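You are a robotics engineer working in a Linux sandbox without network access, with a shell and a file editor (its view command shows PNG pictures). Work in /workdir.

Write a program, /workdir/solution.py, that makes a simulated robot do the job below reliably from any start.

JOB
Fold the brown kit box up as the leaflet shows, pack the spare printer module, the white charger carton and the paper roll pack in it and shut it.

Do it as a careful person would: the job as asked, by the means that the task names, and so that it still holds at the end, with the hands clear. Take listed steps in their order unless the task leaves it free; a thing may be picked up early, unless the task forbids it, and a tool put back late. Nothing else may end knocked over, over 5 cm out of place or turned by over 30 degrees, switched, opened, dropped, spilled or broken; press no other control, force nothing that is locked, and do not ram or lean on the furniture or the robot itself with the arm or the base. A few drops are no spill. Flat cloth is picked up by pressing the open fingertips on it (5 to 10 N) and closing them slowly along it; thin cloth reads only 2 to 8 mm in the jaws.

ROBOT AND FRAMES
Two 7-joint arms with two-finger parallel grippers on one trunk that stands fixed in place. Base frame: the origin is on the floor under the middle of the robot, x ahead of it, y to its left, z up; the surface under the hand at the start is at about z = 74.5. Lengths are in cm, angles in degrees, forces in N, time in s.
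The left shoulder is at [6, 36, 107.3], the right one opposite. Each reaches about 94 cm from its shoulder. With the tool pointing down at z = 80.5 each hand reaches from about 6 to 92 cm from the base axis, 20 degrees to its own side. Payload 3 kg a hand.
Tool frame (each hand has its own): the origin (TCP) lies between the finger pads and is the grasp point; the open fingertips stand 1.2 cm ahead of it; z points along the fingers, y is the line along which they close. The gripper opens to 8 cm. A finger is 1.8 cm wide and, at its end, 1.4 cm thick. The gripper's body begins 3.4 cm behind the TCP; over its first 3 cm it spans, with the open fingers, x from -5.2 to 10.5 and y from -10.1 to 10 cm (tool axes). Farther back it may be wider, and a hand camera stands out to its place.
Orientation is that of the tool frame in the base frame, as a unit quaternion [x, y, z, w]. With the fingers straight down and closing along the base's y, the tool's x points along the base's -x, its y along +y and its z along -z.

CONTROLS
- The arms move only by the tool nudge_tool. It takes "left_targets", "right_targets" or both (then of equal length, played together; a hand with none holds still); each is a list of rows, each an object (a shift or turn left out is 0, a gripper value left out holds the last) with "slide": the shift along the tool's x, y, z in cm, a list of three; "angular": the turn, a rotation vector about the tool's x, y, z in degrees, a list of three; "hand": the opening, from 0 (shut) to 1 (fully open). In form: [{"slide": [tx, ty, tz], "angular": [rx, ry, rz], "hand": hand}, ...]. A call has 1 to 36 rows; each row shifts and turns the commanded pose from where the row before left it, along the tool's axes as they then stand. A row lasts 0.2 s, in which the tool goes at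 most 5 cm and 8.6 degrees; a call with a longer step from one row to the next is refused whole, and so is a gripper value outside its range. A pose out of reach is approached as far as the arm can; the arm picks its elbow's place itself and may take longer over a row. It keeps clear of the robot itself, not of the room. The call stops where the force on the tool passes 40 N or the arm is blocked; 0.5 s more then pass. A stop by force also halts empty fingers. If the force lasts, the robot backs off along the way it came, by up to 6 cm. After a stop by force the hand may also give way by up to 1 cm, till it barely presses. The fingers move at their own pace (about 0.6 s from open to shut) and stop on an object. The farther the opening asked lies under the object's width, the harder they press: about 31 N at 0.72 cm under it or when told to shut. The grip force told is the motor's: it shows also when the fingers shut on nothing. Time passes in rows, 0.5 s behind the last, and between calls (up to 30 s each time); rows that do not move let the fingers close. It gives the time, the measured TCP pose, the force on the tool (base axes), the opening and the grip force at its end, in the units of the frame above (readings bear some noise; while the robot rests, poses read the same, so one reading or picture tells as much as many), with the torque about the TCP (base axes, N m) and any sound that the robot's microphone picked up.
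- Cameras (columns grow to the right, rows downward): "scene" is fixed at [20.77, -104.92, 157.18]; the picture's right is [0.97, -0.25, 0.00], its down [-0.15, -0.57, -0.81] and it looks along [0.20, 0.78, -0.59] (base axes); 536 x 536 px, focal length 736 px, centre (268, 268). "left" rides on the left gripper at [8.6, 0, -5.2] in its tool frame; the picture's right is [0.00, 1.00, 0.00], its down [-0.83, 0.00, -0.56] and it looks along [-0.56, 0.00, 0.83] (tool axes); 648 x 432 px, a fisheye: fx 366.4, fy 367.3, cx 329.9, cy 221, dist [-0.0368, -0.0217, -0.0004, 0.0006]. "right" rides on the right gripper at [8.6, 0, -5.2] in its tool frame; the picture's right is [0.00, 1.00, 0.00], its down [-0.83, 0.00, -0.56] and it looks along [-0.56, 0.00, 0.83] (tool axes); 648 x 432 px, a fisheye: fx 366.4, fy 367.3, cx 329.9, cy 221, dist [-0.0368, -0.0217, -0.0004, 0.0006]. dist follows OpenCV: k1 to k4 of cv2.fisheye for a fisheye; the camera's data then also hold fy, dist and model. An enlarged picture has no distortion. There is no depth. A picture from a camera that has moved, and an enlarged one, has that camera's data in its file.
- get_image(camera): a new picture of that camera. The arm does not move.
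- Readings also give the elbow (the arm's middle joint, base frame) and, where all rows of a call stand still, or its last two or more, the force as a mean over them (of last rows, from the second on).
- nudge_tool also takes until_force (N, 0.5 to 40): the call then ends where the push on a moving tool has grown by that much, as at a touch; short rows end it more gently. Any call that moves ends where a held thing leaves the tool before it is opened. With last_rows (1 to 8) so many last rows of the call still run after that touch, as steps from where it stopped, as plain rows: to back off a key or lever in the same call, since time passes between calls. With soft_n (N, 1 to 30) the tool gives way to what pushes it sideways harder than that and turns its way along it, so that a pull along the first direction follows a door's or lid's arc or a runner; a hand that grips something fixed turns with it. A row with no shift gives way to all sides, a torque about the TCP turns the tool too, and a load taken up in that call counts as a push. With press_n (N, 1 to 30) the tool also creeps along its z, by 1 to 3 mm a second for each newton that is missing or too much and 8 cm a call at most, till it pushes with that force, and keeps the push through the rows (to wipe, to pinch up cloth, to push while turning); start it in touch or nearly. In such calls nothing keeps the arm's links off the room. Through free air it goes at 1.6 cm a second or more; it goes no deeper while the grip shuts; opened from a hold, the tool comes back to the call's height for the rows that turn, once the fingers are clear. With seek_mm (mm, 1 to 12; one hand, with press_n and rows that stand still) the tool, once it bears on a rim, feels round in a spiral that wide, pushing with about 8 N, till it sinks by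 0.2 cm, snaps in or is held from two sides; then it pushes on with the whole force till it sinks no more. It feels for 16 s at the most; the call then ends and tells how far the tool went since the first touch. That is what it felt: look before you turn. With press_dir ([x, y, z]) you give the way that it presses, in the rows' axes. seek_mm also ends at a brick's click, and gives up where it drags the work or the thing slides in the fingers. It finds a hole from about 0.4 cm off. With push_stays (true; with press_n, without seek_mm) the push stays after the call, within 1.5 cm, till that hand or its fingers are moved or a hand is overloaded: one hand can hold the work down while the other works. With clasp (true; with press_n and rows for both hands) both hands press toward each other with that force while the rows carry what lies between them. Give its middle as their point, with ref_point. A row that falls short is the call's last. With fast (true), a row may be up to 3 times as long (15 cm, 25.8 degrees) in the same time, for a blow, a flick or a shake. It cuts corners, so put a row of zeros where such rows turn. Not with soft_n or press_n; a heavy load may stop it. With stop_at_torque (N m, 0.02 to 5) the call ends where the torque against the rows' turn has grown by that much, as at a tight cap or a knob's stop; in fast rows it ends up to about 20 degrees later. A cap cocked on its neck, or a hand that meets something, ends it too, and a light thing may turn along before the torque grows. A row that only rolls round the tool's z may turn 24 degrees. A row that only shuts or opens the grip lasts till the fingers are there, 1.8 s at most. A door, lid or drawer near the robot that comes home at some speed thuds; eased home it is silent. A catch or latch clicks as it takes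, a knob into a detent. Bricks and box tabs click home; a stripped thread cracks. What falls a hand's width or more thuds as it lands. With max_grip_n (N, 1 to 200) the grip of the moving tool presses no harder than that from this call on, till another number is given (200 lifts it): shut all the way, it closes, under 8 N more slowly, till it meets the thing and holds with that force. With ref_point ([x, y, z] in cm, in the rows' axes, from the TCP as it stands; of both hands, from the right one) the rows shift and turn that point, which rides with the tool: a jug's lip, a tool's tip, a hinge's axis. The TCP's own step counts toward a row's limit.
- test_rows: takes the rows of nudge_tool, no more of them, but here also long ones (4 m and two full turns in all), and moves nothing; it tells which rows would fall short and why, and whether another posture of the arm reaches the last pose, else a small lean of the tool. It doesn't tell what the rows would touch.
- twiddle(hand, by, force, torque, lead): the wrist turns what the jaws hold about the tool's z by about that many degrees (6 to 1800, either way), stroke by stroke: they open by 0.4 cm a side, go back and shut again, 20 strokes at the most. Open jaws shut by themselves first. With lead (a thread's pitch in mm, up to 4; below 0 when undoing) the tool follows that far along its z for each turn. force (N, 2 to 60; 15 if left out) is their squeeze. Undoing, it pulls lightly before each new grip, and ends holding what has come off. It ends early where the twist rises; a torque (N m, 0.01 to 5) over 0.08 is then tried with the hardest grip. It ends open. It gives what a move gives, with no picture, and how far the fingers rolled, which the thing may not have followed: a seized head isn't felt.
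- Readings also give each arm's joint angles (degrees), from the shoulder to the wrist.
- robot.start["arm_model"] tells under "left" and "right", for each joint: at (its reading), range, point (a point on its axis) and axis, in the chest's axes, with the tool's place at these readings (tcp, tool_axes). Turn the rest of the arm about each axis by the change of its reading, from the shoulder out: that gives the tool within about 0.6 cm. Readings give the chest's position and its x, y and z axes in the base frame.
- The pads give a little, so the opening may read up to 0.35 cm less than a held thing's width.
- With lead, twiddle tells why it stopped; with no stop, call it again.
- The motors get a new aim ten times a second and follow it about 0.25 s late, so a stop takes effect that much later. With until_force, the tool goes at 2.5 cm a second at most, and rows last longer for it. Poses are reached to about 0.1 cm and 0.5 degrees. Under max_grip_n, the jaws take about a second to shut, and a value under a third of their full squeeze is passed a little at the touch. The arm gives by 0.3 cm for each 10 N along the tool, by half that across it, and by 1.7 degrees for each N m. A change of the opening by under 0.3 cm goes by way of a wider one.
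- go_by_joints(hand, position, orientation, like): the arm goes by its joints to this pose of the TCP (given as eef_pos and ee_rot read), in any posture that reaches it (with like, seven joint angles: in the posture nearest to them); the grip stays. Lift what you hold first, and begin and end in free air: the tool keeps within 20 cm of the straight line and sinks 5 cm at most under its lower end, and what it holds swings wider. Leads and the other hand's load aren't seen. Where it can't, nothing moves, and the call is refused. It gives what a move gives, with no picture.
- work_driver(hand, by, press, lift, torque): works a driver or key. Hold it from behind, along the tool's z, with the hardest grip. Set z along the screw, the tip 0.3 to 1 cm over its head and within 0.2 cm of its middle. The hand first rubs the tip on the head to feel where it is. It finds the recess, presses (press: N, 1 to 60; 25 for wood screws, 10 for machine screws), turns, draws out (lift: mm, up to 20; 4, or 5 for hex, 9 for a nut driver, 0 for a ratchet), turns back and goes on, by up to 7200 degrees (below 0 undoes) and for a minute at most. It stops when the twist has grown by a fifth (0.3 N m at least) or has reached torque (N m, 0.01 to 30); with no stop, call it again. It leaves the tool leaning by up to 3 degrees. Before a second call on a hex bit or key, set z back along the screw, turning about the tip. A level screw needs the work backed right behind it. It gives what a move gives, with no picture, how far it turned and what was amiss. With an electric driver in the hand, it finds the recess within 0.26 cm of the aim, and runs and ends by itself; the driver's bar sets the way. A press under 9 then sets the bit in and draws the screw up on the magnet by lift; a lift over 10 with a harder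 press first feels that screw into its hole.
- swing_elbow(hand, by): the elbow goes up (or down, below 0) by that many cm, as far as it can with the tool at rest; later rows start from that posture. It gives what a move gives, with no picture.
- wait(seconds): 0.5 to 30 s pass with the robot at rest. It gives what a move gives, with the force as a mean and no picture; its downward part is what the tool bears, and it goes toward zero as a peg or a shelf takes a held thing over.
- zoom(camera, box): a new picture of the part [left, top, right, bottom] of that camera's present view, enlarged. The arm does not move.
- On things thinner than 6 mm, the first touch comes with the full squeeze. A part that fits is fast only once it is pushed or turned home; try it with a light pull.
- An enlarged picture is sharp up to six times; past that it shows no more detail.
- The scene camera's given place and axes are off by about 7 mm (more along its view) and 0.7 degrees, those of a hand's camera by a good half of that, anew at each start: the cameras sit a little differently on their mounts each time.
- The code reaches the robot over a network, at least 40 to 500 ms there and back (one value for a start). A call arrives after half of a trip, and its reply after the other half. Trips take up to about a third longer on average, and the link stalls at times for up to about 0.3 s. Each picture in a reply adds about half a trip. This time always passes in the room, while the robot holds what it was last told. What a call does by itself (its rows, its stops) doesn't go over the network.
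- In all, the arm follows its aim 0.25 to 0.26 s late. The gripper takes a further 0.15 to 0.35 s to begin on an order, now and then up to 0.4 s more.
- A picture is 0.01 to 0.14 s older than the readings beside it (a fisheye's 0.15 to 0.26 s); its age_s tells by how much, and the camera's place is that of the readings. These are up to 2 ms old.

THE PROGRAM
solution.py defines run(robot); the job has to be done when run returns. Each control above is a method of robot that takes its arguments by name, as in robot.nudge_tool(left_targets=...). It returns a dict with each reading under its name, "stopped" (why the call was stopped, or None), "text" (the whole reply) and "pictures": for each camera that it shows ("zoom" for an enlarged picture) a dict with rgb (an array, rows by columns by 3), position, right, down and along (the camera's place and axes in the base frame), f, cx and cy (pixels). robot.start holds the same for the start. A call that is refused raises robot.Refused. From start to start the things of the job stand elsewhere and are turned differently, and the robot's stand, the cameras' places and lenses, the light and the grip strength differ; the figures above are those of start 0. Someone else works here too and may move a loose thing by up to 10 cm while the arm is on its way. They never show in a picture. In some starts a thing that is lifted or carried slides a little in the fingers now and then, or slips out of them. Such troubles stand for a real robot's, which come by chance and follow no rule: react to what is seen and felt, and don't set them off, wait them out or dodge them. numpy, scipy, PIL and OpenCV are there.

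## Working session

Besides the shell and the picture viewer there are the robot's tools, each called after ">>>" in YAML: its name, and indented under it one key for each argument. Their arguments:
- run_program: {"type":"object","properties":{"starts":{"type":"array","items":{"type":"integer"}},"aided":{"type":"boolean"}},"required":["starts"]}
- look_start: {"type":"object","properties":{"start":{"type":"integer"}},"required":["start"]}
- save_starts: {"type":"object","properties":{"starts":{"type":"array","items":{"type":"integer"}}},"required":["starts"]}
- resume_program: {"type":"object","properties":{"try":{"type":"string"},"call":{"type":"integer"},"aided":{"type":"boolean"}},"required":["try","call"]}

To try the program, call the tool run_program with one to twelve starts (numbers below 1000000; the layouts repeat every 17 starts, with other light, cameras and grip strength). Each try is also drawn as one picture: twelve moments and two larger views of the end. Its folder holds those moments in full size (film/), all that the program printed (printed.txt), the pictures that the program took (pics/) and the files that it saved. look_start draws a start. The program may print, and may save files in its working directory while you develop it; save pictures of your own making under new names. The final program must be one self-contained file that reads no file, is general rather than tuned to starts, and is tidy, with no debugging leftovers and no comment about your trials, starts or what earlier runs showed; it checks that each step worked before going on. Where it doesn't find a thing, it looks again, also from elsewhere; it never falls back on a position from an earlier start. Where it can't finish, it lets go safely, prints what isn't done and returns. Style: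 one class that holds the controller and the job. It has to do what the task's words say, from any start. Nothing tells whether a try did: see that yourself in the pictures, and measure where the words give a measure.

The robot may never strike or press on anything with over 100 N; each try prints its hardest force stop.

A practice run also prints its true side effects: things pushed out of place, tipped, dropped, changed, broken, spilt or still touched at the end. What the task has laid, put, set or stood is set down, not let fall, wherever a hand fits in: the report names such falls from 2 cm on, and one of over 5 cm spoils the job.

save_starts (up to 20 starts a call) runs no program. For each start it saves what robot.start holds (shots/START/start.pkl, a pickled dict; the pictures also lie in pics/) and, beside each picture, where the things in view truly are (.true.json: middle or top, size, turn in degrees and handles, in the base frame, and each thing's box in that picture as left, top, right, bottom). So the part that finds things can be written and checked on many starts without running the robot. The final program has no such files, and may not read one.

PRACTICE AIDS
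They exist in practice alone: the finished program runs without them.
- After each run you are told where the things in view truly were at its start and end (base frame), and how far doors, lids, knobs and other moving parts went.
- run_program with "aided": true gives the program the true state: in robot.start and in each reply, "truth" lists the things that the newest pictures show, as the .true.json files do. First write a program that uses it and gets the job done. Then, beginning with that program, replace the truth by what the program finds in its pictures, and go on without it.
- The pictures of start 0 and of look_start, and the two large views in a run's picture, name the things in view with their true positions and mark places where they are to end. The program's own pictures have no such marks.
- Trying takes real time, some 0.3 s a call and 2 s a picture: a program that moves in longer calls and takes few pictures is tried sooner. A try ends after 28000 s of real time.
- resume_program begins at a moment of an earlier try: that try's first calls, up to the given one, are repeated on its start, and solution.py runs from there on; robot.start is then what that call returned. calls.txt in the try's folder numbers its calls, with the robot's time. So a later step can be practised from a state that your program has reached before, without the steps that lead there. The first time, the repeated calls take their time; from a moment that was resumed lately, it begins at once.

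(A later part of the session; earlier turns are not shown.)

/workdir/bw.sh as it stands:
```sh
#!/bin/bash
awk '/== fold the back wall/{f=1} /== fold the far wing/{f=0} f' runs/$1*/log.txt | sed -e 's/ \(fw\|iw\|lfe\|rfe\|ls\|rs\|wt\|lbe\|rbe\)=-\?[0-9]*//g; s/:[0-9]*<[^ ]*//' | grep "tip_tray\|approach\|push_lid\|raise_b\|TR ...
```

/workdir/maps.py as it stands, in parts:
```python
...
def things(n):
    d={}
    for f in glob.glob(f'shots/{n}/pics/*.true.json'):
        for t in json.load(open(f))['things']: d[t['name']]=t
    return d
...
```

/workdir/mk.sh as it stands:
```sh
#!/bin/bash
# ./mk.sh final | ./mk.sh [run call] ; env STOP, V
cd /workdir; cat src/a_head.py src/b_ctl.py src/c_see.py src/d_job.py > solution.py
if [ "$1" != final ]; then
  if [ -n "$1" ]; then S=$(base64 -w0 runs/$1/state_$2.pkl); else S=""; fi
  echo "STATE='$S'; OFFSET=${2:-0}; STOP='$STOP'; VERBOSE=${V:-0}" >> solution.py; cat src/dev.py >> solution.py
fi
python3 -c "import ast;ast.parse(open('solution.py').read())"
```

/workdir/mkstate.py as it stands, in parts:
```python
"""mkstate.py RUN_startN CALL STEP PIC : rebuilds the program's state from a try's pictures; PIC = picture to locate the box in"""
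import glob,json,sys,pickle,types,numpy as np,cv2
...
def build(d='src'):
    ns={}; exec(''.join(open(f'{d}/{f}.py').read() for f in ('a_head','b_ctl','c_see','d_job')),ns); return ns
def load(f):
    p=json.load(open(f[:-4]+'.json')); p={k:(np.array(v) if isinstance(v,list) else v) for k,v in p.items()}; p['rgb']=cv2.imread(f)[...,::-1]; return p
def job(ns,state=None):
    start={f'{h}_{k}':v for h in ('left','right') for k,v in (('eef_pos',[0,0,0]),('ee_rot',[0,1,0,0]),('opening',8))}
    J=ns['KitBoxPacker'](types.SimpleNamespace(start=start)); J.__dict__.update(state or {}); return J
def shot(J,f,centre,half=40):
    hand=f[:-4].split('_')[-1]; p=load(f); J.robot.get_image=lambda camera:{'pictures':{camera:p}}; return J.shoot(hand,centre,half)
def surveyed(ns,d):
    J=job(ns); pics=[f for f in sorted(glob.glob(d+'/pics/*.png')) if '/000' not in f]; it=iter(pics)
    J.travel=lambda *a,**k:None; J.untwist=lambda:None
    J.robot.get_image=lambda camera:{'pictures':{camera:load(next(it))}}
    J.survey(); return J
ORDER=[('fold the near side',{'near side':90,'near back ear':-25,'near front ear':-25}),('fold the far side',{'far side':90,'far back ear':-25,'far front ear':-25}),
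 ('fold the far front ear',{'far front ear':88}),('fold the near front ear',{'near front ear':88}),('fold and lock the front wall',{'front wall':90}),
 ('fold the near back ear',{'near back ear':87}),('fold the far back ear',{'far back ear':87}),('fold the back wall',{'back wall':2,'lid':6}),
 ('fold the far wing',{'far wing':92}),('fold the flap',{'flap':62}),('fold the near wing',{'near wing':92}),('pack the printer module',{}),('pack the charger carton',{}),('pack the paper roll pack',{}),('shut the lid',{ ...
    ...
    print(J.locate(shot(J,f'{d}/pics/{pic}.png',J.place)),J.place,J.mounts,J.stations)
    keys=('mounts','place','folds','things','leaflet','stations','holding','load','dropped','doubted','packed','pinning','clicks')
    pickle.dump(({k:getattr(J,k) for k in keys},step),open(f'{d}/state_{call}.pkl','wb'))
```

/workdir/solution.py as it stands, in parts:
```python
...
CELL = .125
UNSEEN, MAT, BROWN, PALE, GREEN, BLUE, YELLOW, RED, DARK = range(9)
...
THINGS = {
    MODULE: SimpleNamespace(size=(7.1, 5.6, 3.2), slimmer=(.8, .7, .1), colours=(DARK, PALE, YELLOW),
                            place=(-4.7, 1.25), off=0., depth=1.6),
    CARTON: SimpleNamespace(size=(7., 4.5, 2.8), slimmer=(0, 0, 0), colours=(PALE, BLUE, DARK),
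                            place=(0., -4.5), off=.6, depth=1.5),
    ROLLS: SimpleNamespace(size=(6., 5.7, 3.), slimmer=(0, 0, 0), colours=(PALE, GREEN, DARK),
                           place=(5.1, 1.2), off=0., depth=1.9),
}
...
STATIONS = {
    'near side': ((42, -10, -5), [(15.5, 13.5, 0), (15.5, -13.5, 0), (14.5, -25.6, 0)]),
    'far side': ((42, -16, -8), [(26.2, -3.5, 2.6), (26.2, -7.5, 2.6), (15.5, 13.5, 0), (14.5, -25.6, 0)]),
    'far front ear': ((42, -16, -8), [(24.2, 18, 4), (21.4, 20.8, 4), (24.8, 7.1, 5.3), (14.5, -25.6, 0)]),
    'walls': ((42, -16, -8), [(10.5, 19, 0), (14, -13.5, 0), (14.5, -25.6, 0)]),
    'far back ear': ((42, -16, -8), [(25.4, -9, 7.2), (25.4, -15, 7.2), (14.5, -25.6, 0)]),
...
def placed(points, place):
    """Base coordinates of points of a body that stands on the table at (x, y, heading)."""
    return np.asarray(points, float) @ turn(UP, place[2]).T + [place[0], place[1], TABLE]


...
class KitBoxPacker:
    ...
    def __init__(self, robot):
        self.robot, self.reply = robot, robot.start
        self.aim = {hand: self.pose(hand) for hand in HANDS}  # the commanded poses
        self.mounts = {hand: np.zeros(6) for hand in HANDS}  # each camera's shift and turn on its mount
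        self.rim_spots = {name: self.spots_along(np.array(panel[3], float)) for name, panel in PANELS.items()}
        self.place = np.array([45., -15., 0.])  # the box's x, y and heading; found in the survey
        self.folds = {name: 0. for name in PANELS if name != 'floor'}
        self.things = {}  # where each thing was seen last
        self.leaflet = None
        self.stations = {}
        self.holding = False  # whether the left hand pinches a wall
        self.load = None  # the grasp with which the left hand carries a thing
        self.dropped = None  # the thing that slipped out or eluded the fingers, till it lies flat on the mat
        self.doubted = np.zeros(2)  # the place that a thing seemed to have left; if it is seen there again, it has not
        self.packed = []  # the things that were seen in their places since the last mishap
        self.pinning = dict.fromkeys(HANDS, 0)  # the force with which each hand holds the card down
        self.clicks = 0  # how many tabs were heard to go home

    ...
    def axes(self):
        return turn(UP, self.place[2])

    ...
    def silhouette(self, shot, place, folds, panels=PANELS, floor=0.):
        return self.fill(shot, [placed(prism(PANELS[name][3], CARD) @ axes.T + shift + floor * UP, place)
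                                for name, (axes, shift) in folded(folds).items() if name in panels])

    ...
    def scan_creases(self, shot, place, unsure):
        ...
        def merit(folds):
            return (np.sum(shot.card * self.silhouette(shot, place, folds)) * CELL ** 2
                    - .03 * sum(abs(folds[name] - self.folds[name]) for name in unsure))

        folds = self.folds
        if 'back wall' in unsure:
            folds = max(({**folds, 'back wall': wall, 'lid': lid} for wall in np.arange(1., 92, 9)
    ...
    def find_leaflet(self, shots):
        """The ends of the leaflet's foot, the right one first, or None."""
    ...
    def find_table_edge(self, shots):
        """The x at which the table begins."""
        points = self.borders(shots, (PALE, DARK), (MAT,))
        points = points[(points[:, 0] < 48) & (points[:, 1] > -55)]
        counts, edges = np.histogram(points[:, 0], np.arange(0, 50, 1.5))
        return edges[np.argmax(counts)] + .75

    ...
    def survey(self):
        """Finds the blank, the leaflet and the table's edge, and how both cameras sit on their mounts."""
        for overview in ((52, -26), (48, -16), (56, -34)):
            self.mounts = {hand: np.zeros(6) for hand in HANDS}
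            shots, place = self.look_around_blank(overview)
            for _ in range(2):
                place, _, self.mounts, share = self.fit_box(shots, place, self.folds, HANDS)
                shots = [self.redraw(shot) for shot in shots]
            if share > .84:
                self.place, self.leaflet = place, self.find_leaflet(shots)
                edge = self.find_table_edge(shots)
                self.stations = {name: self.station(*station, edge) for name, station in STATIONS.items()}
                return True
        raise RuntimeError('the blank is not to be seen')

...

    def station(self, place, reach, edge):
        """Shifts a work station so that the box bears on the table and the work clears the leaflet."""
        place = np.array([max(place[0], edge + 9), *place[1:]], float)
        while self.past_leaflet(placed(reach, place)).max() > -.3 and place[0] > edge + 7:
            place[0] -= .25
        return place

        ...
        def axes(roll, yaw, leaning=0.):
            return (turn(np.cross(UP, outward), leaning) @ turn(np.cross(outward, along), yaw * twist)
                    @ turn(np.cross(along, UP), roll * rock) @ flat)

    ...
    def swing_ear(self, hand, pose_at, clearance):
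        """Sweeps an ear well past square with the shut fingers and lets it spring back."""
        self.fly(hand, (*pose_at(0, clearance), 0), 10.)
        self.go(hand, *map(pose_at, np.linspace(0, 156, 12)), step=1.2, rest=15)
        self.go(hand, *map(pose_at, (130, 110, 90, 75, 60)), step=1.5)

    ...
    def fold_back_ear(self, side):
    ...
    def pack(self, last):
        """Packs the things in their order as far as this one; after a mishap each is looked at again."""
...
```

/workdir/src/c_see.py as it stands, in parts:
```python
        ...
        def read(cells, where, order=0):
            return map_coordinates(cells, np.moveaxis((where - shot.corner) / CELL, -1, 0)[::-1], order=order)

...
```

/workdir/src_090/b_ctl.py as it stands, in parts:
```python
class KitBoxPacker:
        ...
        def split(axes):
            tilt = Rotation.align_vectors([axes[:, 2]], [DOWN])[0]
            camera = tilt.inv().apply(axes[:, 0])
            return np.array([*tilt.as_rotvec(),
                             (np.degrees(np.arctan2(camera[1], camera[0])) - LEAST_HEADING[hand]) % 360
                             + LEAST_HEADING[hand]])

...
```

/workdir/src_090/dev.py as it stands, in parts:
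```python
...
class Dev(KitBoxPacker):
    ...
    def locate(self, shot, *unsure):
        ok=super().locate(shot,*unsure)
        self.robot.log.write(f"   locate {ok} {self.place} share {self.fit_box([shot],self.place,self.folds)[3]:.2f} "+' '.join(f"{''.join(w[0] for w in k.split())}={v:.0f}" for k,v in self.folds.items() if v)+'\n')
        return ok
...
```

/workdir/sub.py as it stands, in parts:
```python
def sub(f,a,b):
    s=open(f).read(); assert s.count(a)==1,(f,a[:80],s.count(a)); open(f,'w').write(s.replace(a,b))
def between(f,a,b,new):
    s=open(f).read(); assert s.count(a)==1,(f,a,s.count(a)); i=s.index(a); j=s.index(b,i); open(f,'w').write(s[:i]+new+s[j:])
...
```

View /workdir/pics/v.png

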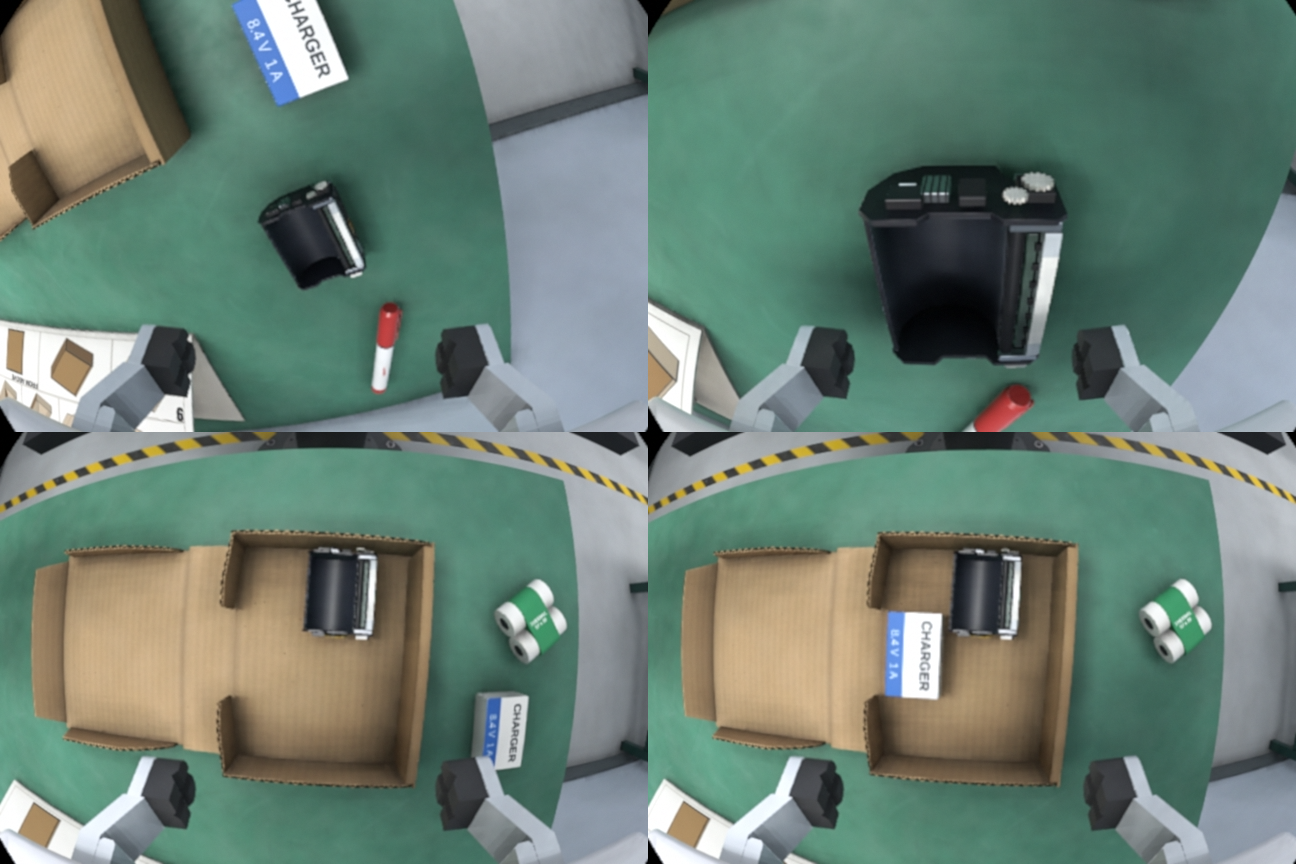

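```bash
cd /workdir; cat > st_pk.py <<'EOF'
import glob,re,sys,numpy as np
np.set_printoptions(suppress=True,precision=2,linewidth=200)
out={}
for f in sorted(sum((glob.glob(f'runs/{r}_start*/log.txt') for r in sys.argv[1].split(',')),[])):
    L=open(f).read().split('\n')
    for a,b in zip(L,L[1:]):
        m=re.match(r'   locate True \[(.*?)\]',a); n=re.match(r'   find (.*?) \[(.*?)\] true \[(?:\(\[(.*?)\], (.*?),)?',b)
        if m and n:
            p=np.array(m[1].split(),float); c,s=np.cos(np.radians(p[2])),np.sin(np.radians(p[2])); R=np.array([[c,-s],[s,c]])
            e=np.array(n[2].split(),float); t=np.array(n[3].split(','),float) if n[3] else e
            out.setdefault(n[1],[]).append([*(e[:2]-p[:2])@R,(e[2]-p[2]+90)%180-90,*(t[:2]-p[:2])@R])
for k,v in out.items():
    v=np.array(v); print(k,len(v)); print(np.percentile(v,[0,5,25,50,75,95,100],axis=0))
EOF
python3 st_pk.py 070,071,072,073,077,078,086,092
```

```text
printer module 43
[[-5.21  0.62 -4.15 -5.34  0.72]
 [-4.96  0.83 -2.65 -5.14  0.89]
 [-4.85  1.01 -0.49 -4.9   1.1 ]
 [-4.71  1.13  0.12 -4.78  1.23]
 [-4.57  1.22  1.16 -4.58  1.3 ]
 [-4.36  1.32  3.81 -4.42  1.44]
 [-4.25  1.42  3.91 -4.29  1.67]]
charger carton 43
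[[-0.42 -4.84 -2.89 -0.4  -4.77]
 [-0.29 -4.77 -1.84 -0.26 -4.68]
 [-0.1  -4.6  -0.98 -0.13 -4.52]
 [-0.01 -4.51 -0.27  0.04 -4.46]
 [ 0.11 -4.33  0.21  0.15 -4.28]
 [ 0.24 -4.14  0.64  0.21 -4.17]
 [ 0.26 -4.09  1.02  0.28 -4.13]]
paper roll pack 43
[[ 4.72  0.73 -1.12  4.68  0.87]
 [ 4.79  0.93 -0.61  4.75  1.  ]
 [ 4.93  0.99 -0.05  4.94  1.11]
 [ 5.04  1.08  0.45  5.05  1.18]
 [ 5.22  1.18  0.86  5.21  1.25]
 [ 5.4   1.31  1.56  5.44  1.38]
 [ 5.64  1.39  2.14  5.73  1.47]]
```

```bash
cd /workdir; cp -r src src_091; cat > /tmp/e.py <<'EOF'
exec(open('sub.py').read())
sub(A,"place=(-4.7, 1.25), off=0., depth=1.6)","place=(-4.3, 1.25), off=0., depth=1.6)")
sub(A,"place=(0., -4.5), off=.6, depth=1.5)","place=(0., -4.5), off=1., depth=1.5)")
sub(A,"place=(5.1, 1.2), off=0., depth=1.9)","place=(4.9, 1.25), off=.2, depth=1.9)")
sub(B,"""        self.leaflet = None
""","""        self.leaflet = None  # the ends of its foot
        self.edge = 0.  # the x at which the table begins
""")
sub(J,"""                self.place, self.leaflet = place, self.find_leaflet(shots)
                edge = self.find_table_edge(shots)
                self.stations = {name: self.station(*station, edge) for name, station in STATIONS.items()}
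""","""                self.place, self.leaflet, self.edge = place, self.find_leaflet(shots), self.find_table_edge(shots)
                self.stations = {name: self.station(*station) for name, station in STATIONS.items()}
""")
sub(J,"def station(self, place, reach, edge):","def station(self, place, reach):")
sub(J,"max(place[0], edge + 9)","max(place[0], self.edge + 9)")
sub(J,"place[0] > edge + 7","place[0] > self.edge + 7")
sub(S,"""            return (np.sum(shot.card * self.silhouette(shot, place, folds)) * CELL ** 2
                    - .03 * sum(abs(folds[name] - self.folds[name]) for name in unsure))

        folds = self.folds
""","""            return (np.sum(card * self.silhouette(shot, place, folds)) * CELL ** 2
                    - .03 * sum(abs(folds[name] - self.folds[name]) for name in unsure))

        off_table = shot.corner[0] + CELL * np.arange(len(shot.card)) < self.edge
        card, folds = shot.card - off_table * np.isin(shot.classes, (PALE, DARK)), self.folds
""")
between(J,"""        \"\"\"Tells whether a thing was last seen in its place in the tray.\"\"\"""","    def pack(self","""        \"\"\"Tells whether a thing was last seen in its place in the tray, clear of where wings and flap come down.\"\"\"
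        error = self.things[name] - (*placed((*THINGS[name].place, 0), self.place)[:2], self.place[2])
        return np.all(np.abs(error[:2] @ self.axes[:2, :2]) < (.7, .9)) and abs((error[2] + 90) % 180 - 90) < 8

""")
sub(J,"def swing_ear(self, hand, pose_at, clearance):","def swing_ear(self, hand, pose_at, clearance, sweep):")
sub(J,"np.linspace(0, 156, 12)","np.linspace(0, sweep, 12)")
sub(J,"self.swing_ear('left', pose_at, 4.2)","self.swing_ear('left', pose_at, 4.2, 156)")
sub(J,"self.swing_ear('left', pose_at, 3.3)","self.swing_ear('left', pose_at, 3.3, 161)")
sub(J,"self.swing_ear('right', pose_at, 3.3)","self.swing_ear('right', pose_at, 3.3, 164)")
sub(J,"""    def fold_back_ear(self, side):
""","""    def fold_back_ear(self, side):
        \"\"\"Folds an ear in till it rests square; one that juts out over the back wall's crease would jam that wall.\"\"\"
""")
sub('src/dev.py',"'things','leaflet',","'things','leaflet','edge',")
sub('mkstate.py',"'things','leaflet',","'things','leaflet','edge',")
EOF
python3 /tmp/e.py; ./mk.sh final; awk 'length>120' solution.py
cat > t_scan.py <<'EOF'
import sys,re,os
from mkstate import *
NS=[build(d) for d in sys.argv[3:]]
ABB={'near side':'rs','far side':'ls','near front ear':'rfe','far front ear':'lfe','near back ear':'rbe','far back ear':'lbe','front wall':'fw','near wing':'rlw','far wing':'llw','flap':'lf'}
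res={}
for d in sorted(sum((glob.glob(f'runs/{r}_start*') for r in sys.argv[1].split(',')),[])):
    pics=[f for f in sorted(glob.glob(d+'/pics/*.png')) if '/000' not in f]; k=-1; edge=None
    L=open(d+'/log.txt').read().split('\n')
    for i,l in enumerate(L):
        if l.startswith('#') and 'shoot:' in l: k+=1
        m=re.match(r'   #(\d+) (?:and lock )?the (.*?)  .*\|(.*)',l)
        if not m or m[2] not in sys.argv[2].split(',') or not os.path.exists(f'{d}/state_{m[1]}.pkl'): continue
        name=m[2]; st=pickle.load(open(f'{d}/state_{m[1]}.pkl','rb'))[0]; t=re.search(r' %s=(-?\d+)'%ABB[name],m[3]); out=[]
        for ns in NS:
            J=job(ns,pickle.loads(pickle.dumps(st)))
            if edge is None and hasattr(J,'edge'):
                edge=J.find_table_edge([shot(J,f,(52,-10),45) for f in pics[:6]])
            J.edge=edge; J.folds[name]=float([f[name] for s,f in ORDER if name in f and s.endswith(name)][0])
            ok=J.locate(shot(J,pics[k],J.place),name); out.append(round(J.folds[name]) if ok else -99)
        res.setdefault(name,[]).append((int(t[1]) if t else 0,*out,edge and round(edge),d.split('start')[1]))
for n,v in res.items(): print(n,' '.join('%s:%d/%s(e%s)'%(x[-1],x[0],'/'.join(map(str,x[1:-2])),x[-2]) for x in v))
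EOF
time python3 t_scan.py 072,073,077,078,086 'near side,near front ear,near back ear,near wing' src src_091
cat > /tmp/t105.py <<'EOF'
import sys; sys.path.insert(0,'/workdir')
from mkstate import *
for src in ('src_091','src'):
    ns=build(src); d='runs/091_start105'; J=surveyed(ns,d)
    for p in ('095','132','168'):
        J.folds.update({k:float(v) for k,v in ORDER[0][1].items()}); J.place=np.array([45.6,-9.8,-6])
        print(src,J.locate(shot(J,f'{d}/pics/{p}_right.png',J.place),'near side'),J.place,J.folds['near side'],getattr(J,'edge',0))
EOF
python3 /tmp/t105.py
```

```text
near side 17:90/91/91(e25) 19:90/90/90(e25) 20:90/92/89(e35) 22:90/90/90(e31) 29:87/87/87(e25) 30:91/91/91(e25) 22:90/91/91(e31) 31:91/91/91(e31) 32:90/91/91(e25) 33:88/87/87(e25) 34:89/89/89(e25) 35:90/91/91(e31) 36:90/91/91(e25) 37:91/92/92(e35) 38:91/90/90(e25) 39:90/91/91(e31) 40:90/90/90(e31) 41:91/93/89(e35) 42:91/91/91(e31) 43:90/89/89(e31) 44:90/90/90(e25) 45:90/92/91(e35) 46:89/89/89(e25) 47:90/90/90(e25) 48:90/90/90(e31) 49:91/91/91(e25) 50:90/89/89(e25) 51:90/90/90(e25) 52:90/90/90(e29) 53:91/91/91(e25) 54:90/93/89(e35) 55:90/90/90(e25) 56:89/90/90(e31) 57:91/91/91(e31) 58:90/93/89(e35)
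near front ear 17:88/90/90(e25) 19:89/90/90(e25) 20:87/90/90(e35) 22:88/90/90(e31) 29:88/90/90(e25) 30:90/90/90(e25) 22:88/89/89(e31) 31:89/88/88(e31) 32:89/90/90(e25) 33:88/90/90(e25) 34:89/90/90(e25) 35:88/90/90(e31) 36:89/90/90(e25) 37:88/89/89(e35) 38:90/90/90(e25) 39:88/90/90(e31) 40:89/89/89(e31) 41:90/89/89(e35) 42:90/89/89(e31) 43:89/90/90(e31) 44:89/90/90(e25) 45:89/89/89(e35) 46:88/90/90(e25) 47:88/90/90(e25) 48:87/90/90(e31) 49:88/90/90(e25) 50:89/90/90(e25) 51:88/90/90(e25) 52:89/90/90(e29) 53:89/90/90(e25) 54:90/88/88(e35) 55:89/90/90(e25) 56:88/90/90(e31) 57:88/90/90(e31) 58:90/90/90(e35)
near back ear 17:87/85/85(e25) 19:88/85/85(e25) 20:88/85/85(e35) 22:86/85/85(e31) 29:90/85/85(e25) 30:89/85/85(e25) 22:84/85/85(e31) 31:91/85/85(e31) 32:88/85/85(e25) 33:85/85/85(e25) 34:85/85/85(e25) 35:87/85/85(e31) 36:89/85/85(e25) 37:88/85/85(e35) 38:88/85/85(e25) 39:85/85/85(e31) 40:86/85/85(e31) 41:87/85/85(e35) 42:92/85/85(e31) 43:87/85/85(e31) 44:87/85/85(e25) 45:87/85/85(e35) 46:88/85/85(e25) 47:89/85/85(e25) 48:88/85/85(e31) 49:91/85/85(e25) 50:86/85/85(e25) 51:89/85/85(e25) 52:86/85/85(e29) 53:86/85/85(e25) 54:87/85/85(e35) 55:87/85/85(e25) 56:86/85/85(e31) 57:91/85/85(e31) 58:86/85/85(e35)
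near wing 17:90/90/90(e25) 19:93/93/93(e25) 20:93/94/94(e35) 22:93/94/94(e31) 29:93/94/94(e25) 30:93/94/94(e25) 22:92/93/93(e31) 31:93/93/93(e31) 32:94/94/94(e25) 33:93/93/93(e25) 34:92/92/92(e25) 35:93/94/94(e31) 36:93/93/93(e25) 37:93/94/94(e35) 38:93/94/94(e25) 39:92/93/93(e31) 40:92/93/93(e31) 41:94/94/94(e35) 42:93/94/94(e31) 43:93/93/93(e31) 44:92/92/92(e25) 45:94/95/95(e35) 46:93/93/93(e25) 47:91/91/91(e25) 48:93/93/93(e31) 49:93/93/93(e25) 50:94/94/94(e25) 51:94/94/94(e25) 52:92/93/93(e29) 53:93/93/93(e25) 54:95/95/95(e35) 55:94/94/94(e25) 56:93/94/94(e31) 57:93/94/94(e31) 58:91/91/91(e35)
src_091 True [45.31 -9.97 -6.49] 21.0 0
src_091 True [45.34 -9.95 -6.43] 17.0 0
src_091 True [45.44 -9.91 -6.43] 21.0 0
src True [45.31 -9.97 -6.49] 89.0 35.25
src True [45.34 -9.95 -6.43] 89.0 35.25
src True [45.44 -9.91 -6.43] 89.0 35.25
real	1m39.357s
user	1m33.273s
sys	0m5.742s
```

```bash
cd /workdir; python3 mkstate.py 091_start110 299 'pack the printer module' 330_right | cut -c1-40; python3 - <<'EOF'
import pickle,numpy as np
f='/workdir/runs/091_start110/state_299.pkl'; s,w=pickle.load(open(f,'rb')); s['holding']=False
s['things']={'printer module':np.array([45.3,-.2,-4.]),'charger carton':np.array([57.25,15.07,-1.]),'paper roll pack':np.array([46.7,18,33.])}
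pickle.dump((s,w),open(f,'wb'))
EOF
./mk.sh 091_start110 299
```

```text
True [49.92 -1.69 -3.78] {'left': array(
```

>>> resume_program:
  try: "091_start110"
  call: 299
  aided: true

```text
start 110: the program ran to its end; ended at 968 s after 129 calls; force stops 0; side effects: none; picture: runs/094_start110/film.png
truly, at the start (base frame, cm): brown kit box middle [52.4, -18.3, 74.6], turned 161.0 degrees; spare printer module middle [75.4, 2.8, 76.1], turned -22.0 degrees; brown kit box inside top [52.4, -18.4, 74.8], turned 161.0 degrees; white charger carton middle [57.1, 8.4, 75.9], turned -5.0 degrees; paper roll pack middle [46.5, 18.2, 76.0], turned 124.0 degrees; brown kit box left back ear middle [60.7, -32.0, 74.6], turned to 0.0 degrees (shut 90.0, open 0.0); leaflet middle [81.8, -28.6, 87.8], turned -104.0 degrees; brown kit box left lid wing middle [56.4, -41.5, 74.6], turned to 0.0 degrees (shut 90.0, open 0.0); brown kit box left side middle [64.0, -22.2, 74.6], turned to 0.0 degrees (shut 90.0, open 0.0); brown kit box back wall middle [49.1, -28.2, 74.6], turned to -0.0 degrees (shut 90.0, open 0.0); brown kit box lid middle [45.9, -37.6, 74.6], turned to 0.0 degrees (shut 90.0, open 0.0); brown kit box left front ear middle [67.4, -12.2, 74.6], turned to -0.0 degrees (shut 90.0, open 0.0); brown kit box lid flap middle [42.9, -46.6, 74.6], turned to 0.0 degrees (shut 90.0, open 0.0); brown kit box right back ear middle [37.6, -24.2, 74.6], turned to 0.0 degrees (shut 90.0, open 0.0); brown kit box front wall middle [55.8, -8.3, 74.6], turned to -0.0 degrees (shut 90.0, open 0.0); brown kit box right lid wing middle [35.2, -34.3, 74.6], turned to 0.0 degrees (shut 90.0, open 0.0)
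truly, at the end (base frame, cm): brown kit box middle [50.0, -1.5, 74.6], turned 177.0 degrees; spare printer module middle [45.5, -0.2, 76.4], turned -3.0 degrees; brown kit box wall top middle [50.3, 6.1, 79.8], turned to 85.2 degrees (shut 90.0, open 0.0); brown kit box front wall middle [50.3, 6.4, 77.2], turned to 89.5 degrees (shut 90.0, open 0.0); brown kit box inner wall middle [50.3, 5.7, 77.3], turned to 94.0 degrees (shut 90.0, open 0.0); brown kit box lid flap middle [50.3, 5.3, 77.0], turned to 84.9 degrees (shut 90.0, open 0.0); brown kit box lid middle [49.9, -2.2, 79.4], turned to 94.8 degrees (shut 90.0, open 0.0); brown kit box right side middle [40.3, -1.0, 77.2], turned to 89.7 degrees (shut 90.0, open 0.0); brown kit box right lid wing middle [40.9, -1.5, 77.5], turned to 92.7 degrees (shut 90.0, open 0.0); long card divider middle [49.8, -80.5, 77.0], turned 0.0 degrees; brown kit box left side middle [59.6, -1.9, 77.2], turned to 89.7 degrees (shut 90.0, open 0.0); short card divider middle [49.8, -85.0, 77.0], turned 0.0 degrees
truly, parts that move: brown kit box left back ear turns from 90 (shut) to 0 (open) degrees: 0 at the start, -52.8 to 148.6 on the way, 89.5 at the end; brown kit box left lid wing turns from 90 (shut) to 0 (open) degrees: 0 at the start, 0 to 163.9 on the way, 92.1 at the end; brown kit box left side turns from 90 (shut) to 0 (open) degrees: 0 at the start, 0 to 153 on the way, 89.7 at the end; brown kit box back wall turns from 90 (shut) to 0 (open) degrees: -0 at the start, -8.7 to 90.5 on the way, 87.7 at the end; brown kit box lid turns from 90 (shut) to 0 (open) degrees: 0 at the start, -0.5 to 94.8 on the way, 94.8 at the end; brown kit box left front ear turns from 90 (shut) to 0 (open) degrees: -0 at the start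, -52.9 to 155.6 on the way, 89.6 at the end; brown kit box lid flap turns from 90 (shut) to 0 (open) degrees: 0 at the start, 0 to 113.8 on the way, 84.9 at the end; brown kit box right back ear turns from 90 (shut) to 0 (open) degrees: 0 at the start, -38.3 to 147.8 on the way, 89.6 at the end
pack the printer module: a finger met something beside the printer module
The box is folded, packed and shut.
```

```bash
cd /workdir; sed -n '1,/== pack the charger/p' runs/094_start110/log.txt | sed -e 's/ \(fw\|iw\|lfe\|rfe\|ls\|rs\|wt\|lbe\|rbe\|bw\|l\|lf\|llw\|rlw\)=-\?[0-9]*//g; s/:[0-9]*<[^ ]*//' | grep -v "shoot\|untwist\| look " | cut -c1-175
```

```text
== pack the printer module at 299
   find printer module [44.59 -0.11 -4.13] true [([44.5, -0.2, 76.4], -4.0, 0)]
#302 694 pick l[-5.75  1.17  5.77] F[ 0.2  0.4 -0.3] o7.17 box[-0.   0.1  0.1] -0
#303 695 pick l[-5.24  1.26  5.43] F[-0.3  0.8 -0.5] o7.17 box[-0.   0.1  0.1] -0
   shift printer module [ 0.19  0.12 -2.92] true [array([-0.09, -0.09])]
#305 697 pick l[-5.27  1.29  3.3 ] F[-0.8 -0.2 -0.3] o7.15 box[-0.   0.1  0.1] -0 STOP stopped in row 6 (left hand): the force on the tool changed by as much as was asked; the
   TROUBLE "solution.py", line 1429, in stow | "solution.py", line 924, in pick | raise RuntimeError(f'a finger met something beside the {name}') | RuntimeError: a finger met 
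#306 699 unpin l[-5.13  1.31  4.19] F[ 0.5 -0.2  0.5] o7.17 box[-0.   0.1  0.1] -0
#307 700 let_go l[-5.25  1.41  9.23] F[-0.5  0.9 -0.8] o7.17 box[-0.   0.1  0.1] -0
#308 704 let_go l[-8.15 31.11 26.02] F[-0.2  0.9  0.4] o7.17 r[ -2.83 -46.6   26.03] F[-0.1 -0.2  0.3] o8.03 box[-0.   0.1  0.1] -0
   locate True [49.9  -1.63 -3.74] share 1.00 f=62 ns=90 nw=92 nbe=87 nfe=88 fs=90 fbe=87 ffe=88
   lie module [-5.59  1.21  2.21] tilt 4 h 176 slopes [-0.02 -0.07  1.  ] cost 0.2 | err [-0.1  0.   0.3] tilt 0 yaw 176 [74.8, 78.0]
#322 738 pick l[-5.76  1.15  6.95] F[ 0.2  0.3 -0.2] o7.15 box[-0.   0.   0.1] -0
#323 739 pick l[-5.61  1.17  6.14] F[ 1.1  0.1 -0.1] o7.15 box[-0.   0.   0.1] -0
#324 741 pick l[-5.5   1.26  3.4 ] F[-0.2 -0.4 -0.8] o7.15 box[-0.   0.   0.1] -0
#325 743 grip l[-5.49  1.27  3.39] F[0.1 0.3 0.1] o5.56 box[-0.   0.   0.1] -0 HELD[0.  0.  1.5]t0
#326 745 pick l[-5.42  1.39  9.86] F[ 0.5 -0.3 -0.3] o5.56 box[-0.   0.   0.1] -0 HELD[ 0.1 -0.   1.5]t0
#327 746 set_down l[-5.43  1.38  9.84] F[-0.2  0.1 -0.5] o5.56 box[-0.   0.   0.1] -0 HELD[ 0.1 -0.   1.4]t0
#328 749 set_down l[-13.76  16.86   9.64] F[-0.4  0.1 -0.6] o5.56 box[-0.   0.   0.1] -0 HELD[0.1 0.  1.4]t1
#329 749 set_down l[-14.02  16.75   9.52] F[-0.4  0.7 -0.8] o5.56 box[-0.   0.   0.1] -0 HELD[0.1 0.  1.5]t1
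#330 755 set_down l[-14.36  16.8    3.11] F[-0.4  0.5 -0.2] o5.56 box[-0.   0.   0.1] -0 STOP stopped in row 24 (left hand): the force on the tool changed by as much as was as
#331 757 grip l[-14.33  16.79   3.11] F[-0.  0. -0.] o6.17 box[-0.   0.   0.1] -0
#332 759 set_down l[-14.06  16.7   10.17] F[-0.3 -0.4 -0.3] o6.17 box[-0.   0.   0.1] -0
   lie module [-14.29  16.79   1.78] tilt 2 h 0 slopes [ 0.04 -0.02  1.  ] cost 0.0 | err [0.1 0.  0.2] tilt 0 yaw 0 [74.5, 77.7]
   find printer module [36.8  16.05 -0.1 ] true [([36.6, 16.0, 76.1], 0.0, 0)]
#344 785 pick l[-14.28  17.29   6.11] F[-0.4  0.4  1.1] o7.17 box[-0.   0.   0.1] -0
#345 786 pick l[-14.31  16.46   5.3 ] F[-0.8  0.   0.4] o7.17 box[-0.   0.   0.1] -0
   shift printer module [ 0.33  0.09 -0.08] true [array([-0.2 , -0.05])]
#347 789 pick l[-14.29  16.47   2.68] F[ 0.3 -0.1  0. ] o7.17 box[-0.   0.   0.1] -0
#348 791 grip l[-14.26  16.43   2.7 ] F[-0.2  0.1  0. ] o5.58 box[-0.   0.   0.1] -0 HELD[0.1 0.  1.1]t0
#349 792 pick l[-14.52  16.33   9.11] F[-0.  -1.  -0.2] o5.58 box[-0.   0.   0.1] -0 HELD[ 0.2 -0.   1.1]t0
#350 793 set_down l[-14.51  16.31   9.1 ] F[ 0.2  0.3 -0.3] o5.58 box[-0.   0.   0.1] -0 HELD[0.2 0.  1.1]t0
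#351 796 set_down l[-4.37  0.8   9.32] F[ 0.8 -0.5 -0.4] o5.58 box[-0.   0.   0.1] -0 HELD[ 0.2 -0.1  1.1]t0
#352 797 set_down l[-4.33  1.12  8.92] F[ 0.1 -0.2 -0.5] o5.58 box[-0.   0.   0.1] -0 HELD[0.1 0.  1.1]t0
#353 802 set_down l[-4.33  1.26  3.02] F[ 0.2 -0.5  0.4] o5.58 box[-0.   0.   0.1] -0 STOP stopped in row 22 (left hand): the force on the tool changed by as much as was asked
#354 805 grip l[-4.36  1.24  3.01] F[-0.  0. -0.] o6.18 box[-0.   0.   0.1] -0
#355 806 set_down l[-4.25  1.31 10.03] F[ 0.3 -0.3 -0.6] o6.18 box[-0.   0.   0.1] -0
   locate True [49.99 -1.55 -3.76] share 1.00 f=62 ns=90 nw=92 nbe=87 nfe=88 fs=90 fbe=87 ffe=88
   find printer module [ 45.58  -0.12 175.42] true [([45.4, -0.1, 76.4], -4.0, 0)]
   #357 the printer module  [0.09 0.05 0.24]  |
== pack the charger carton at 357
```

```bash
cd /workdir; ./mk.sh; cp -r src src_095
```

```text
(no output)
```

>>> run_program:
  starts: [114,115,116,117,118,122,125,127,139,142]
  aided: true

```text
start 114: the program ran to its end; ended at 890 s after 393 calls; force stops 1, the hardest at 40 N; side effects: none; picture: runs/095_start114/film.png
truly, at the start (base frame, cm): brown kit box middle [44.4, -19.6, 74.6], turned -159.0 degrees; spare printer module middle [49.7, 20.7, 76.1], turned -163.0 degrees; brown kit box inside top [44.5, -19.8, 74.8], turned -159.0 degrees; white charger carton middle [46.7, 6.9, 75.9], turned 42.0 degrees; paper roll pack middle [33.2, 6.4, 76.0], turned -97.0 degrees; brown kit box left back ear middle [59.6, -24.9, 74.6], turned to 0.0 degrees (shut 90.0, open 0.0); brown kit box left lid wing middle [62.4, -34.9, 74.6], turned to 0.0 degrees (shut 90.0, open 0.0); brown kit box back wall middle [48.3, -29.4, 74.6], turned to -0.0 degrees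 (shut 90.0, open 0.0); brown kit box left side middle [55.8, -15.2, 74.6], turned to 0.0 degrees (shut 90.0, open 0.0); brown kit box lid middle [51.9, -38.7, 74.6], turned to 0.0 degrees (shut 90.0, open 0.0); leaflet middle [76.0, -12.1, 87.8], turned -71.0 degrees; marker pen middle [81.8, 17.0, 75.4], turned 160.0 degrees; brown kit box lid flap middle [55.3, -47.5, 74.6], turned to 0.0 degrees (shut 90.0, open 0.0); brown kit box right back ear middle [36.9, -33.8, 74.6], turned to 0.0 degrees (shut 90.0, open 0.0); brown kit box right lid wing middle [41.6, -43.0, 74.6], turned to 0.0 degrees (shut 90.0, open 0.0); brown kit box left front ear middle [52.0, -5.4, 74.6], turned to -0.0 degrees (shut 90.0, open 0.0)
truly, at the end (base frame, cm): brown kit box middle [47.4, -1.6, 74.6], turned 176.0 degrees; spare printer module middle [43.6, 0.1, 76.4], turned 176.0 degrees; brown kit box wall top middle [48.0, 5.9, 79.8], turned to 85.7 degrees (shut 90.0, open 0.0); brown kit box front wall middle [48.1, 6.3, 77.2], turned to 89.5 degrees (shut 90.0, open 0.0); brown kit box inner wall middle [48.0, 5.6, 77.3], turned to 93.5 degrees (shut 90.0, open 0.0); brown kit box lid flap middle [48.0, 5.1, 77.1], turned to 85.3 degrees (shut 90.0, open 0.0); long card divider middle [44.8, -75.5, 77.0], turned 0.0 degrees; brown kit box lid middle [47.4, -2.3, 79.5], turned to 94.5 degrees (shut 90.0, open 0.0); brown kit box right side middle [37.8, -0.9, 77.2], turned to 90.0 degrees (shut 90.0, open 0.0); brown kit box right lid wing middle [38.3, -1.4, 77.5], turned to 92.4 degrees (shut 90.0, open 0.0); short card divider middle [44.8, -80.0, 77.0], turned 0.0 degrees; divider holder middle [44.8, -80.0, 75.4], turned -90.0 degrees; brown kit box left side middle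 [57.0, -2.4, 77.2], turned to 90.5 degrees (shut 90.0, open 0.0); short card divider middle [44.8, -84.5, 77.0], turned 0.0 degrees
truly, parts that move: brown kit box left back ear turns from 90 (shut) to 0 (open) degrees: 0 at the start, -53.8 to 161.5 on the way, 89.5 at the end; brown kit box left lid wing turns from 90 (shut) to 0 (open) degrees: 0 at the start, 0 to 163.8 on the way, 92.3 at the end; brown kit box back wall turns from 90 (shut) to 0 (open) degrees: -0 at the start, -9 to 90.7 on the way, 87.7 at the end; brown kit box left side turns from 90 (shut) to 0 (open) degrees: 0 at the start, 0 to 153.5 on the way, 90.5 at the end; brown kit box lid turns from 90 (shut) to 0 (open) degrees: 0 at the start, -0.6 to 94.5 on the way, 94.5 at the end; brown kit box lid flap turns from 90 (shut) to 0 (open) degrees: 0 at the start, 0 to 118.3 on the way, 85.3 at the end; brown kit box right back ear turns from 90 (shut) to 0 (open) degrees: 0 at the start, -51 to 160.3 on the way, 89.5 at the end; brown kit box right lid wing turns from 90 (shut) to 0 (open) degrees: 0 at the start, 0 to 164.1 on the way, 92.4 at the end
The box is folded, packed and shut.

start 115: the program ran to its end; ended at 851 s after 365 calls; force stops 0; side effects: none; picture: runs/095_start115/film.png
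truly, at the start (base frame, cm): brown kit box middle [44.2, -18.6, 74.6], turned 171.0 degrees; spare printer module middle [66.5, -0.6, 76.1], turned 25.0 degrees; brown kit box inside top [44.1, -18.7, 74.8], turned 171.0 degrees; white charger carton middle [46.8, 7.3, 75.9], turned 166.0 degrees; paper roll pack middle [42.3, 20.1, 76.0], turned -91.0 degrees; leaflet middle [72.5, -34.2, 87.8], turned -108.0 degrees; brown kit box left back ear middle [54.6, -30.8, 74.6], turned to 0.0 degrees (shut 90.0, open 0.0); brown kit box left lid wing middle [51.9, -40.8, 74.6], turned to 0.0 degrees (shut 90.0, open 0.0); brown kit box left side middle [56.2, -20.5, 74.6], turned to 0.0 degrees (shut 90.0, open 0.0); brown kit box back wall middle [42.5, -28.9, 74.6], turned to -0.0 degrees (shut 90.0, open 0.0); brown kit box lid middle [41.0, -38.7, 74.6], turned to 0.0 degrees (shut 90.0, open 0.0); brown kit box left front ear middle [57.9, -10.1, 74.6], turned to -0.0 degrees (shut 90.0, open 0.0); brown kit box lid flap middle [39.5, -48.1, 74.6], turned to 0.0 degrees (shut 90.0, open 0.0); brown kit box right back ear middle [30.5, -26.9, 74.6], turned to 0.0 degrees (shut 90.0, open 0.0); brown kit box front wall middle [45.8, -8.2, 74.6], turned to -0.0 degrees (shut 90.0, open 0.0); brown kit box right lid wing middle [29.9, -37.3, 74.6], turned to 0.0 degrees (shut 90.0, open 0.0)
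truly, at the end (base frame, cm): brown kit box middle [50.1, -1.8, 74.6], turned 177.0 degrees; spare printer module middle [45.6, -0.3, 76.4], turned -4.0 degrees; brown kit box wall top middle [50.5, 5.8, 79.8], turned to 85.4 degrees (shut 90.0, open 0.0); brown kit box right front ear middle [43.8, 6.2, 77.2], turned to 89.6 degrees (shut 90.0, open 0.0); brown kit box front wall middle [50.5, 6.2, 77.2], turned to 89.5 degrees (shut 90.0, open 0.0); brown kit box inner wall middle [50.5, 5.5, 77.3], turned to 93.8 degrees (shut 90.0, open 0.0); brown kit box lid flap middle [50.5, 5.0, 77.1], turned to 85.2 degrees (shut 90.0, open 0.0); leaflet middle [72.5, -34.2, 87.8], turned -108.0 degrees; brown kit box right side middle [40.4, -1.2, 77.2], turned to 89.7 degrees (shut 90.0, open 0.0); brown kit box lid middle [50.0, -2.5, 79.5], turned to 94.5 degrees (shut 90.0, open 0.0); brown kit box right lid wing middle [40.9, -1.7, 77.5], turned to 92.6 degrees (shut 90.0, open 0.0); long card divider middle [44.8, -80.5, 77.0], turned 0.0 degrees; brown kit box left side middle [59.7, -2.3, 77.2], turned to 89.7 degrees (shut 90.0, open 0.0); short card divider middle [44.8, -85.0, 77.0], turned 0.0 degrees; brown kit box back wall middle [49.6, -9.8, 77.2], turned to 87.7 degrees (shut 90.0, open 0.0)
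truly, parts that move: brown kit box left back ear turns from 90 (shut) to 0 (open) degrees: 0 at the start, -47.8 to 155.8 on the way, 89.5 at the end; brown kit box left lid wing turns from 90 (shut) to 0 (open) degrees: 0 at the start, 0 to 164 on the way, 92.5 at the end; brown kit box left side turns from 90 (shut) to 0 (open) degrees: 0 at the start, 0 to 151.7 on the way, 89.7 at the end; brown kit box back wall turns from 90 (shut) to 0 (open) degrees: -0 at the start, -8 to 90.6 on the way, 87.7 at the end; brown kit box lid turns from 90 (shut) to 0 (open) degrees: 0 at the start, -0.6 to 94.5 on the way, 94.5 at the end; brown kit box left front ear turns from 90 (shut) to 0 (open) degrees: -0 at the start, -48.3 to 153.1 on the way, 89.6 at the end; brown kit box lid flap turns from 90 (shut) to 0 (open) degrees: 0 at the start, 0 to 116.6 on the way, 85.2 at the end; brown kit box right back ear turns from 90 (shut) to 0 (open) degrees: 0 at the start, -48.4 to 154.5 on the way, 89.5 at the end
The box is folded, packed and shut.

start 116: the program ran to its end; ended at 903 s after 349 calls; force stops 1, the hardest at 40 N; side effects: none; picture: runs/095_start116/film.png
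truly, at the start (base frame, cm): brown kit box middle [47.6, 1.4, 74.6], turned -171.0 degrees; spare printer module middle [67.2, 23.3, 76.1], turned 40.0 degrees; brown kit box inside top [47.6, 1.2, 74.8], turned -171.0 degrees; white charger carton middle [38.1, 27.8, 75.9], turned 126.0 degrees; paper roll pack middle [56.1, 33.1, 76.0], turned 138.0 degrees; brown kit box back wall middle [49.2, -9.0, 74.6], turned to -0.0 degrees (shut 90.0, open 0.0); brown kit box right back ear middle [37.1, -10.8, 74.6], turned to 0.0 degrees (shut 90.0, open 0.0); brown kit box lid middle [50.7, -18.8, 74.6], turned to 0.0 degrees (shut 90.0, open 0.0); brown kit box left back ear middle [61.2, -7.0, 74.6], turned to 0.0 degrees (shut 90.0, open 0.0); brown kit box right side middle [35.5, -0.5, 74.6], turned to 0.0 degrees (shut 90.0, open 0.0); brown kit box inner wall middle [45.1, 17.4, 74.6], turned to -0.0 degrees (shut 90.0, open 0.0); brown kit box left side middle [59.7, 3.3, 74.6], turned to 0.0 degrees (shut 90.0, open 0.0); brown kit box right lid wing middle [39.8, -20.8, 74.6], turned to 0.0 degrees (shut 90.0, open 0.0); brown kit box left lid wing middle [61.8, -17.4, 74.6], turned to 0.0 degrees (shut 90.0, open 0.0); brown kit box wall top middle [45.5, 14.6, 74.6], turned to -0.0 degrees (shut 90.0, open 0.0); brown kit box front wall middle [46.0, 11.8, 74.6], turned to -0.0 degrees (shut 90.0, open 0.0)
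truly, at the end (base frame, cm): brown kit box middle [49.9, -1.8, 74.6], turned 175.0 degrees; spare printer module middle [46.0, -0.1, 76.4], turned -4.0 degrees; long card divider middle [49.8, -65.5, 77.0], turned 0.0 degrees; brown kit box wall top middle [50.5, 5.8, 79.8], turned to 85.7 degrees (shut 90.0, open 0.0); short card divider middle [49.8, -70.0, 77.0], turned 0.0 degrees; brown kit box right front ear middle [43.8, 6.3, 77.2], turned to 89.6 degrees (shut 90.0, open 0.0); brown kit box front wall middle [50.6, 6.1, 77.2], turned to 89.5 degrees (shut 90.0, open 0.0); divider holder middle [49.8, -70.0, 75.4], turned -90.0 degrees; brown kit box inner wall middle [50.5, 5.4, 77.3], turned to 93.4 degrees (shut 90.0, open 0.0); brown kit box lid flap middle [50.5, 4.9, 77.1], turned to 85.2 degrees (shut 90.0, open 0.0); short card divider middle [49.8, -74.5, 77.0], turned 0.0 degrees; brown kit box right side middle [40.3, -1.0, 77.2], turned to 89.9 degrees (shut 90.0, open 0.0); brown kit box right lid wing middle [40.8, -1.5, 77.5], turned to 92.6 degrees (shut 90.0, open 0.0); brown kit box lid middle [49.9, -2.5, 79.5], turned to 94.5 degrees (shut 90.0, open 0.0); brown kit box left side middle [59.5, -2.6, 77.2], turned to 89.8 degrees (shut 90.0, open 0.0)
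truly, parts that move: brown kit box back wall turns from 90 (shut) to 0 (open) degrees: -0 at the start, -8.6 to 90.5 on the way, 87.7 at the end; brown kit box right back ear turns from 90 (shut) to 0 (open) degrees: 0 at the start, -48.9 to 156.5 on the way, 89.5 at the end; brown kit box lid turns from 90 (shut) to 0 (open) degrees: 0 at the start, -0.6 to 94.5 on the way, 94.5 at the end; brown kit box left back ear turns from 90 (shut) to 0 (open) degrees: 0 at the start, -52.5 to 156.1 on the way, 89.5 at the end; brown kit box right side turns from 90 (shut) to 0 (open) degrees: 0 at the start, 0 to 151.9 on the way, 89.9 at the end; brown kit box inner wall turns from 90 (shut) to 0 (open) degrees: -0 at the start, -0 to 109 on the way, 93.4 at the end; brown kit box left side turns from 90 (shut) to 0 (open) degrees: 0 at the start, 0 to 152.9 on the way, 89.8 at the end; brown kit box right lid wing turns from 90 (shut) to 0 (open) degrees: 0 at the start, 0 to 164.5 on the way, 92.6 at the end
pack the printer module: stopped in row 4 (left hand): the held thing left the tool; the commanded pose is now the measured one
The box is folded, packed and shut.

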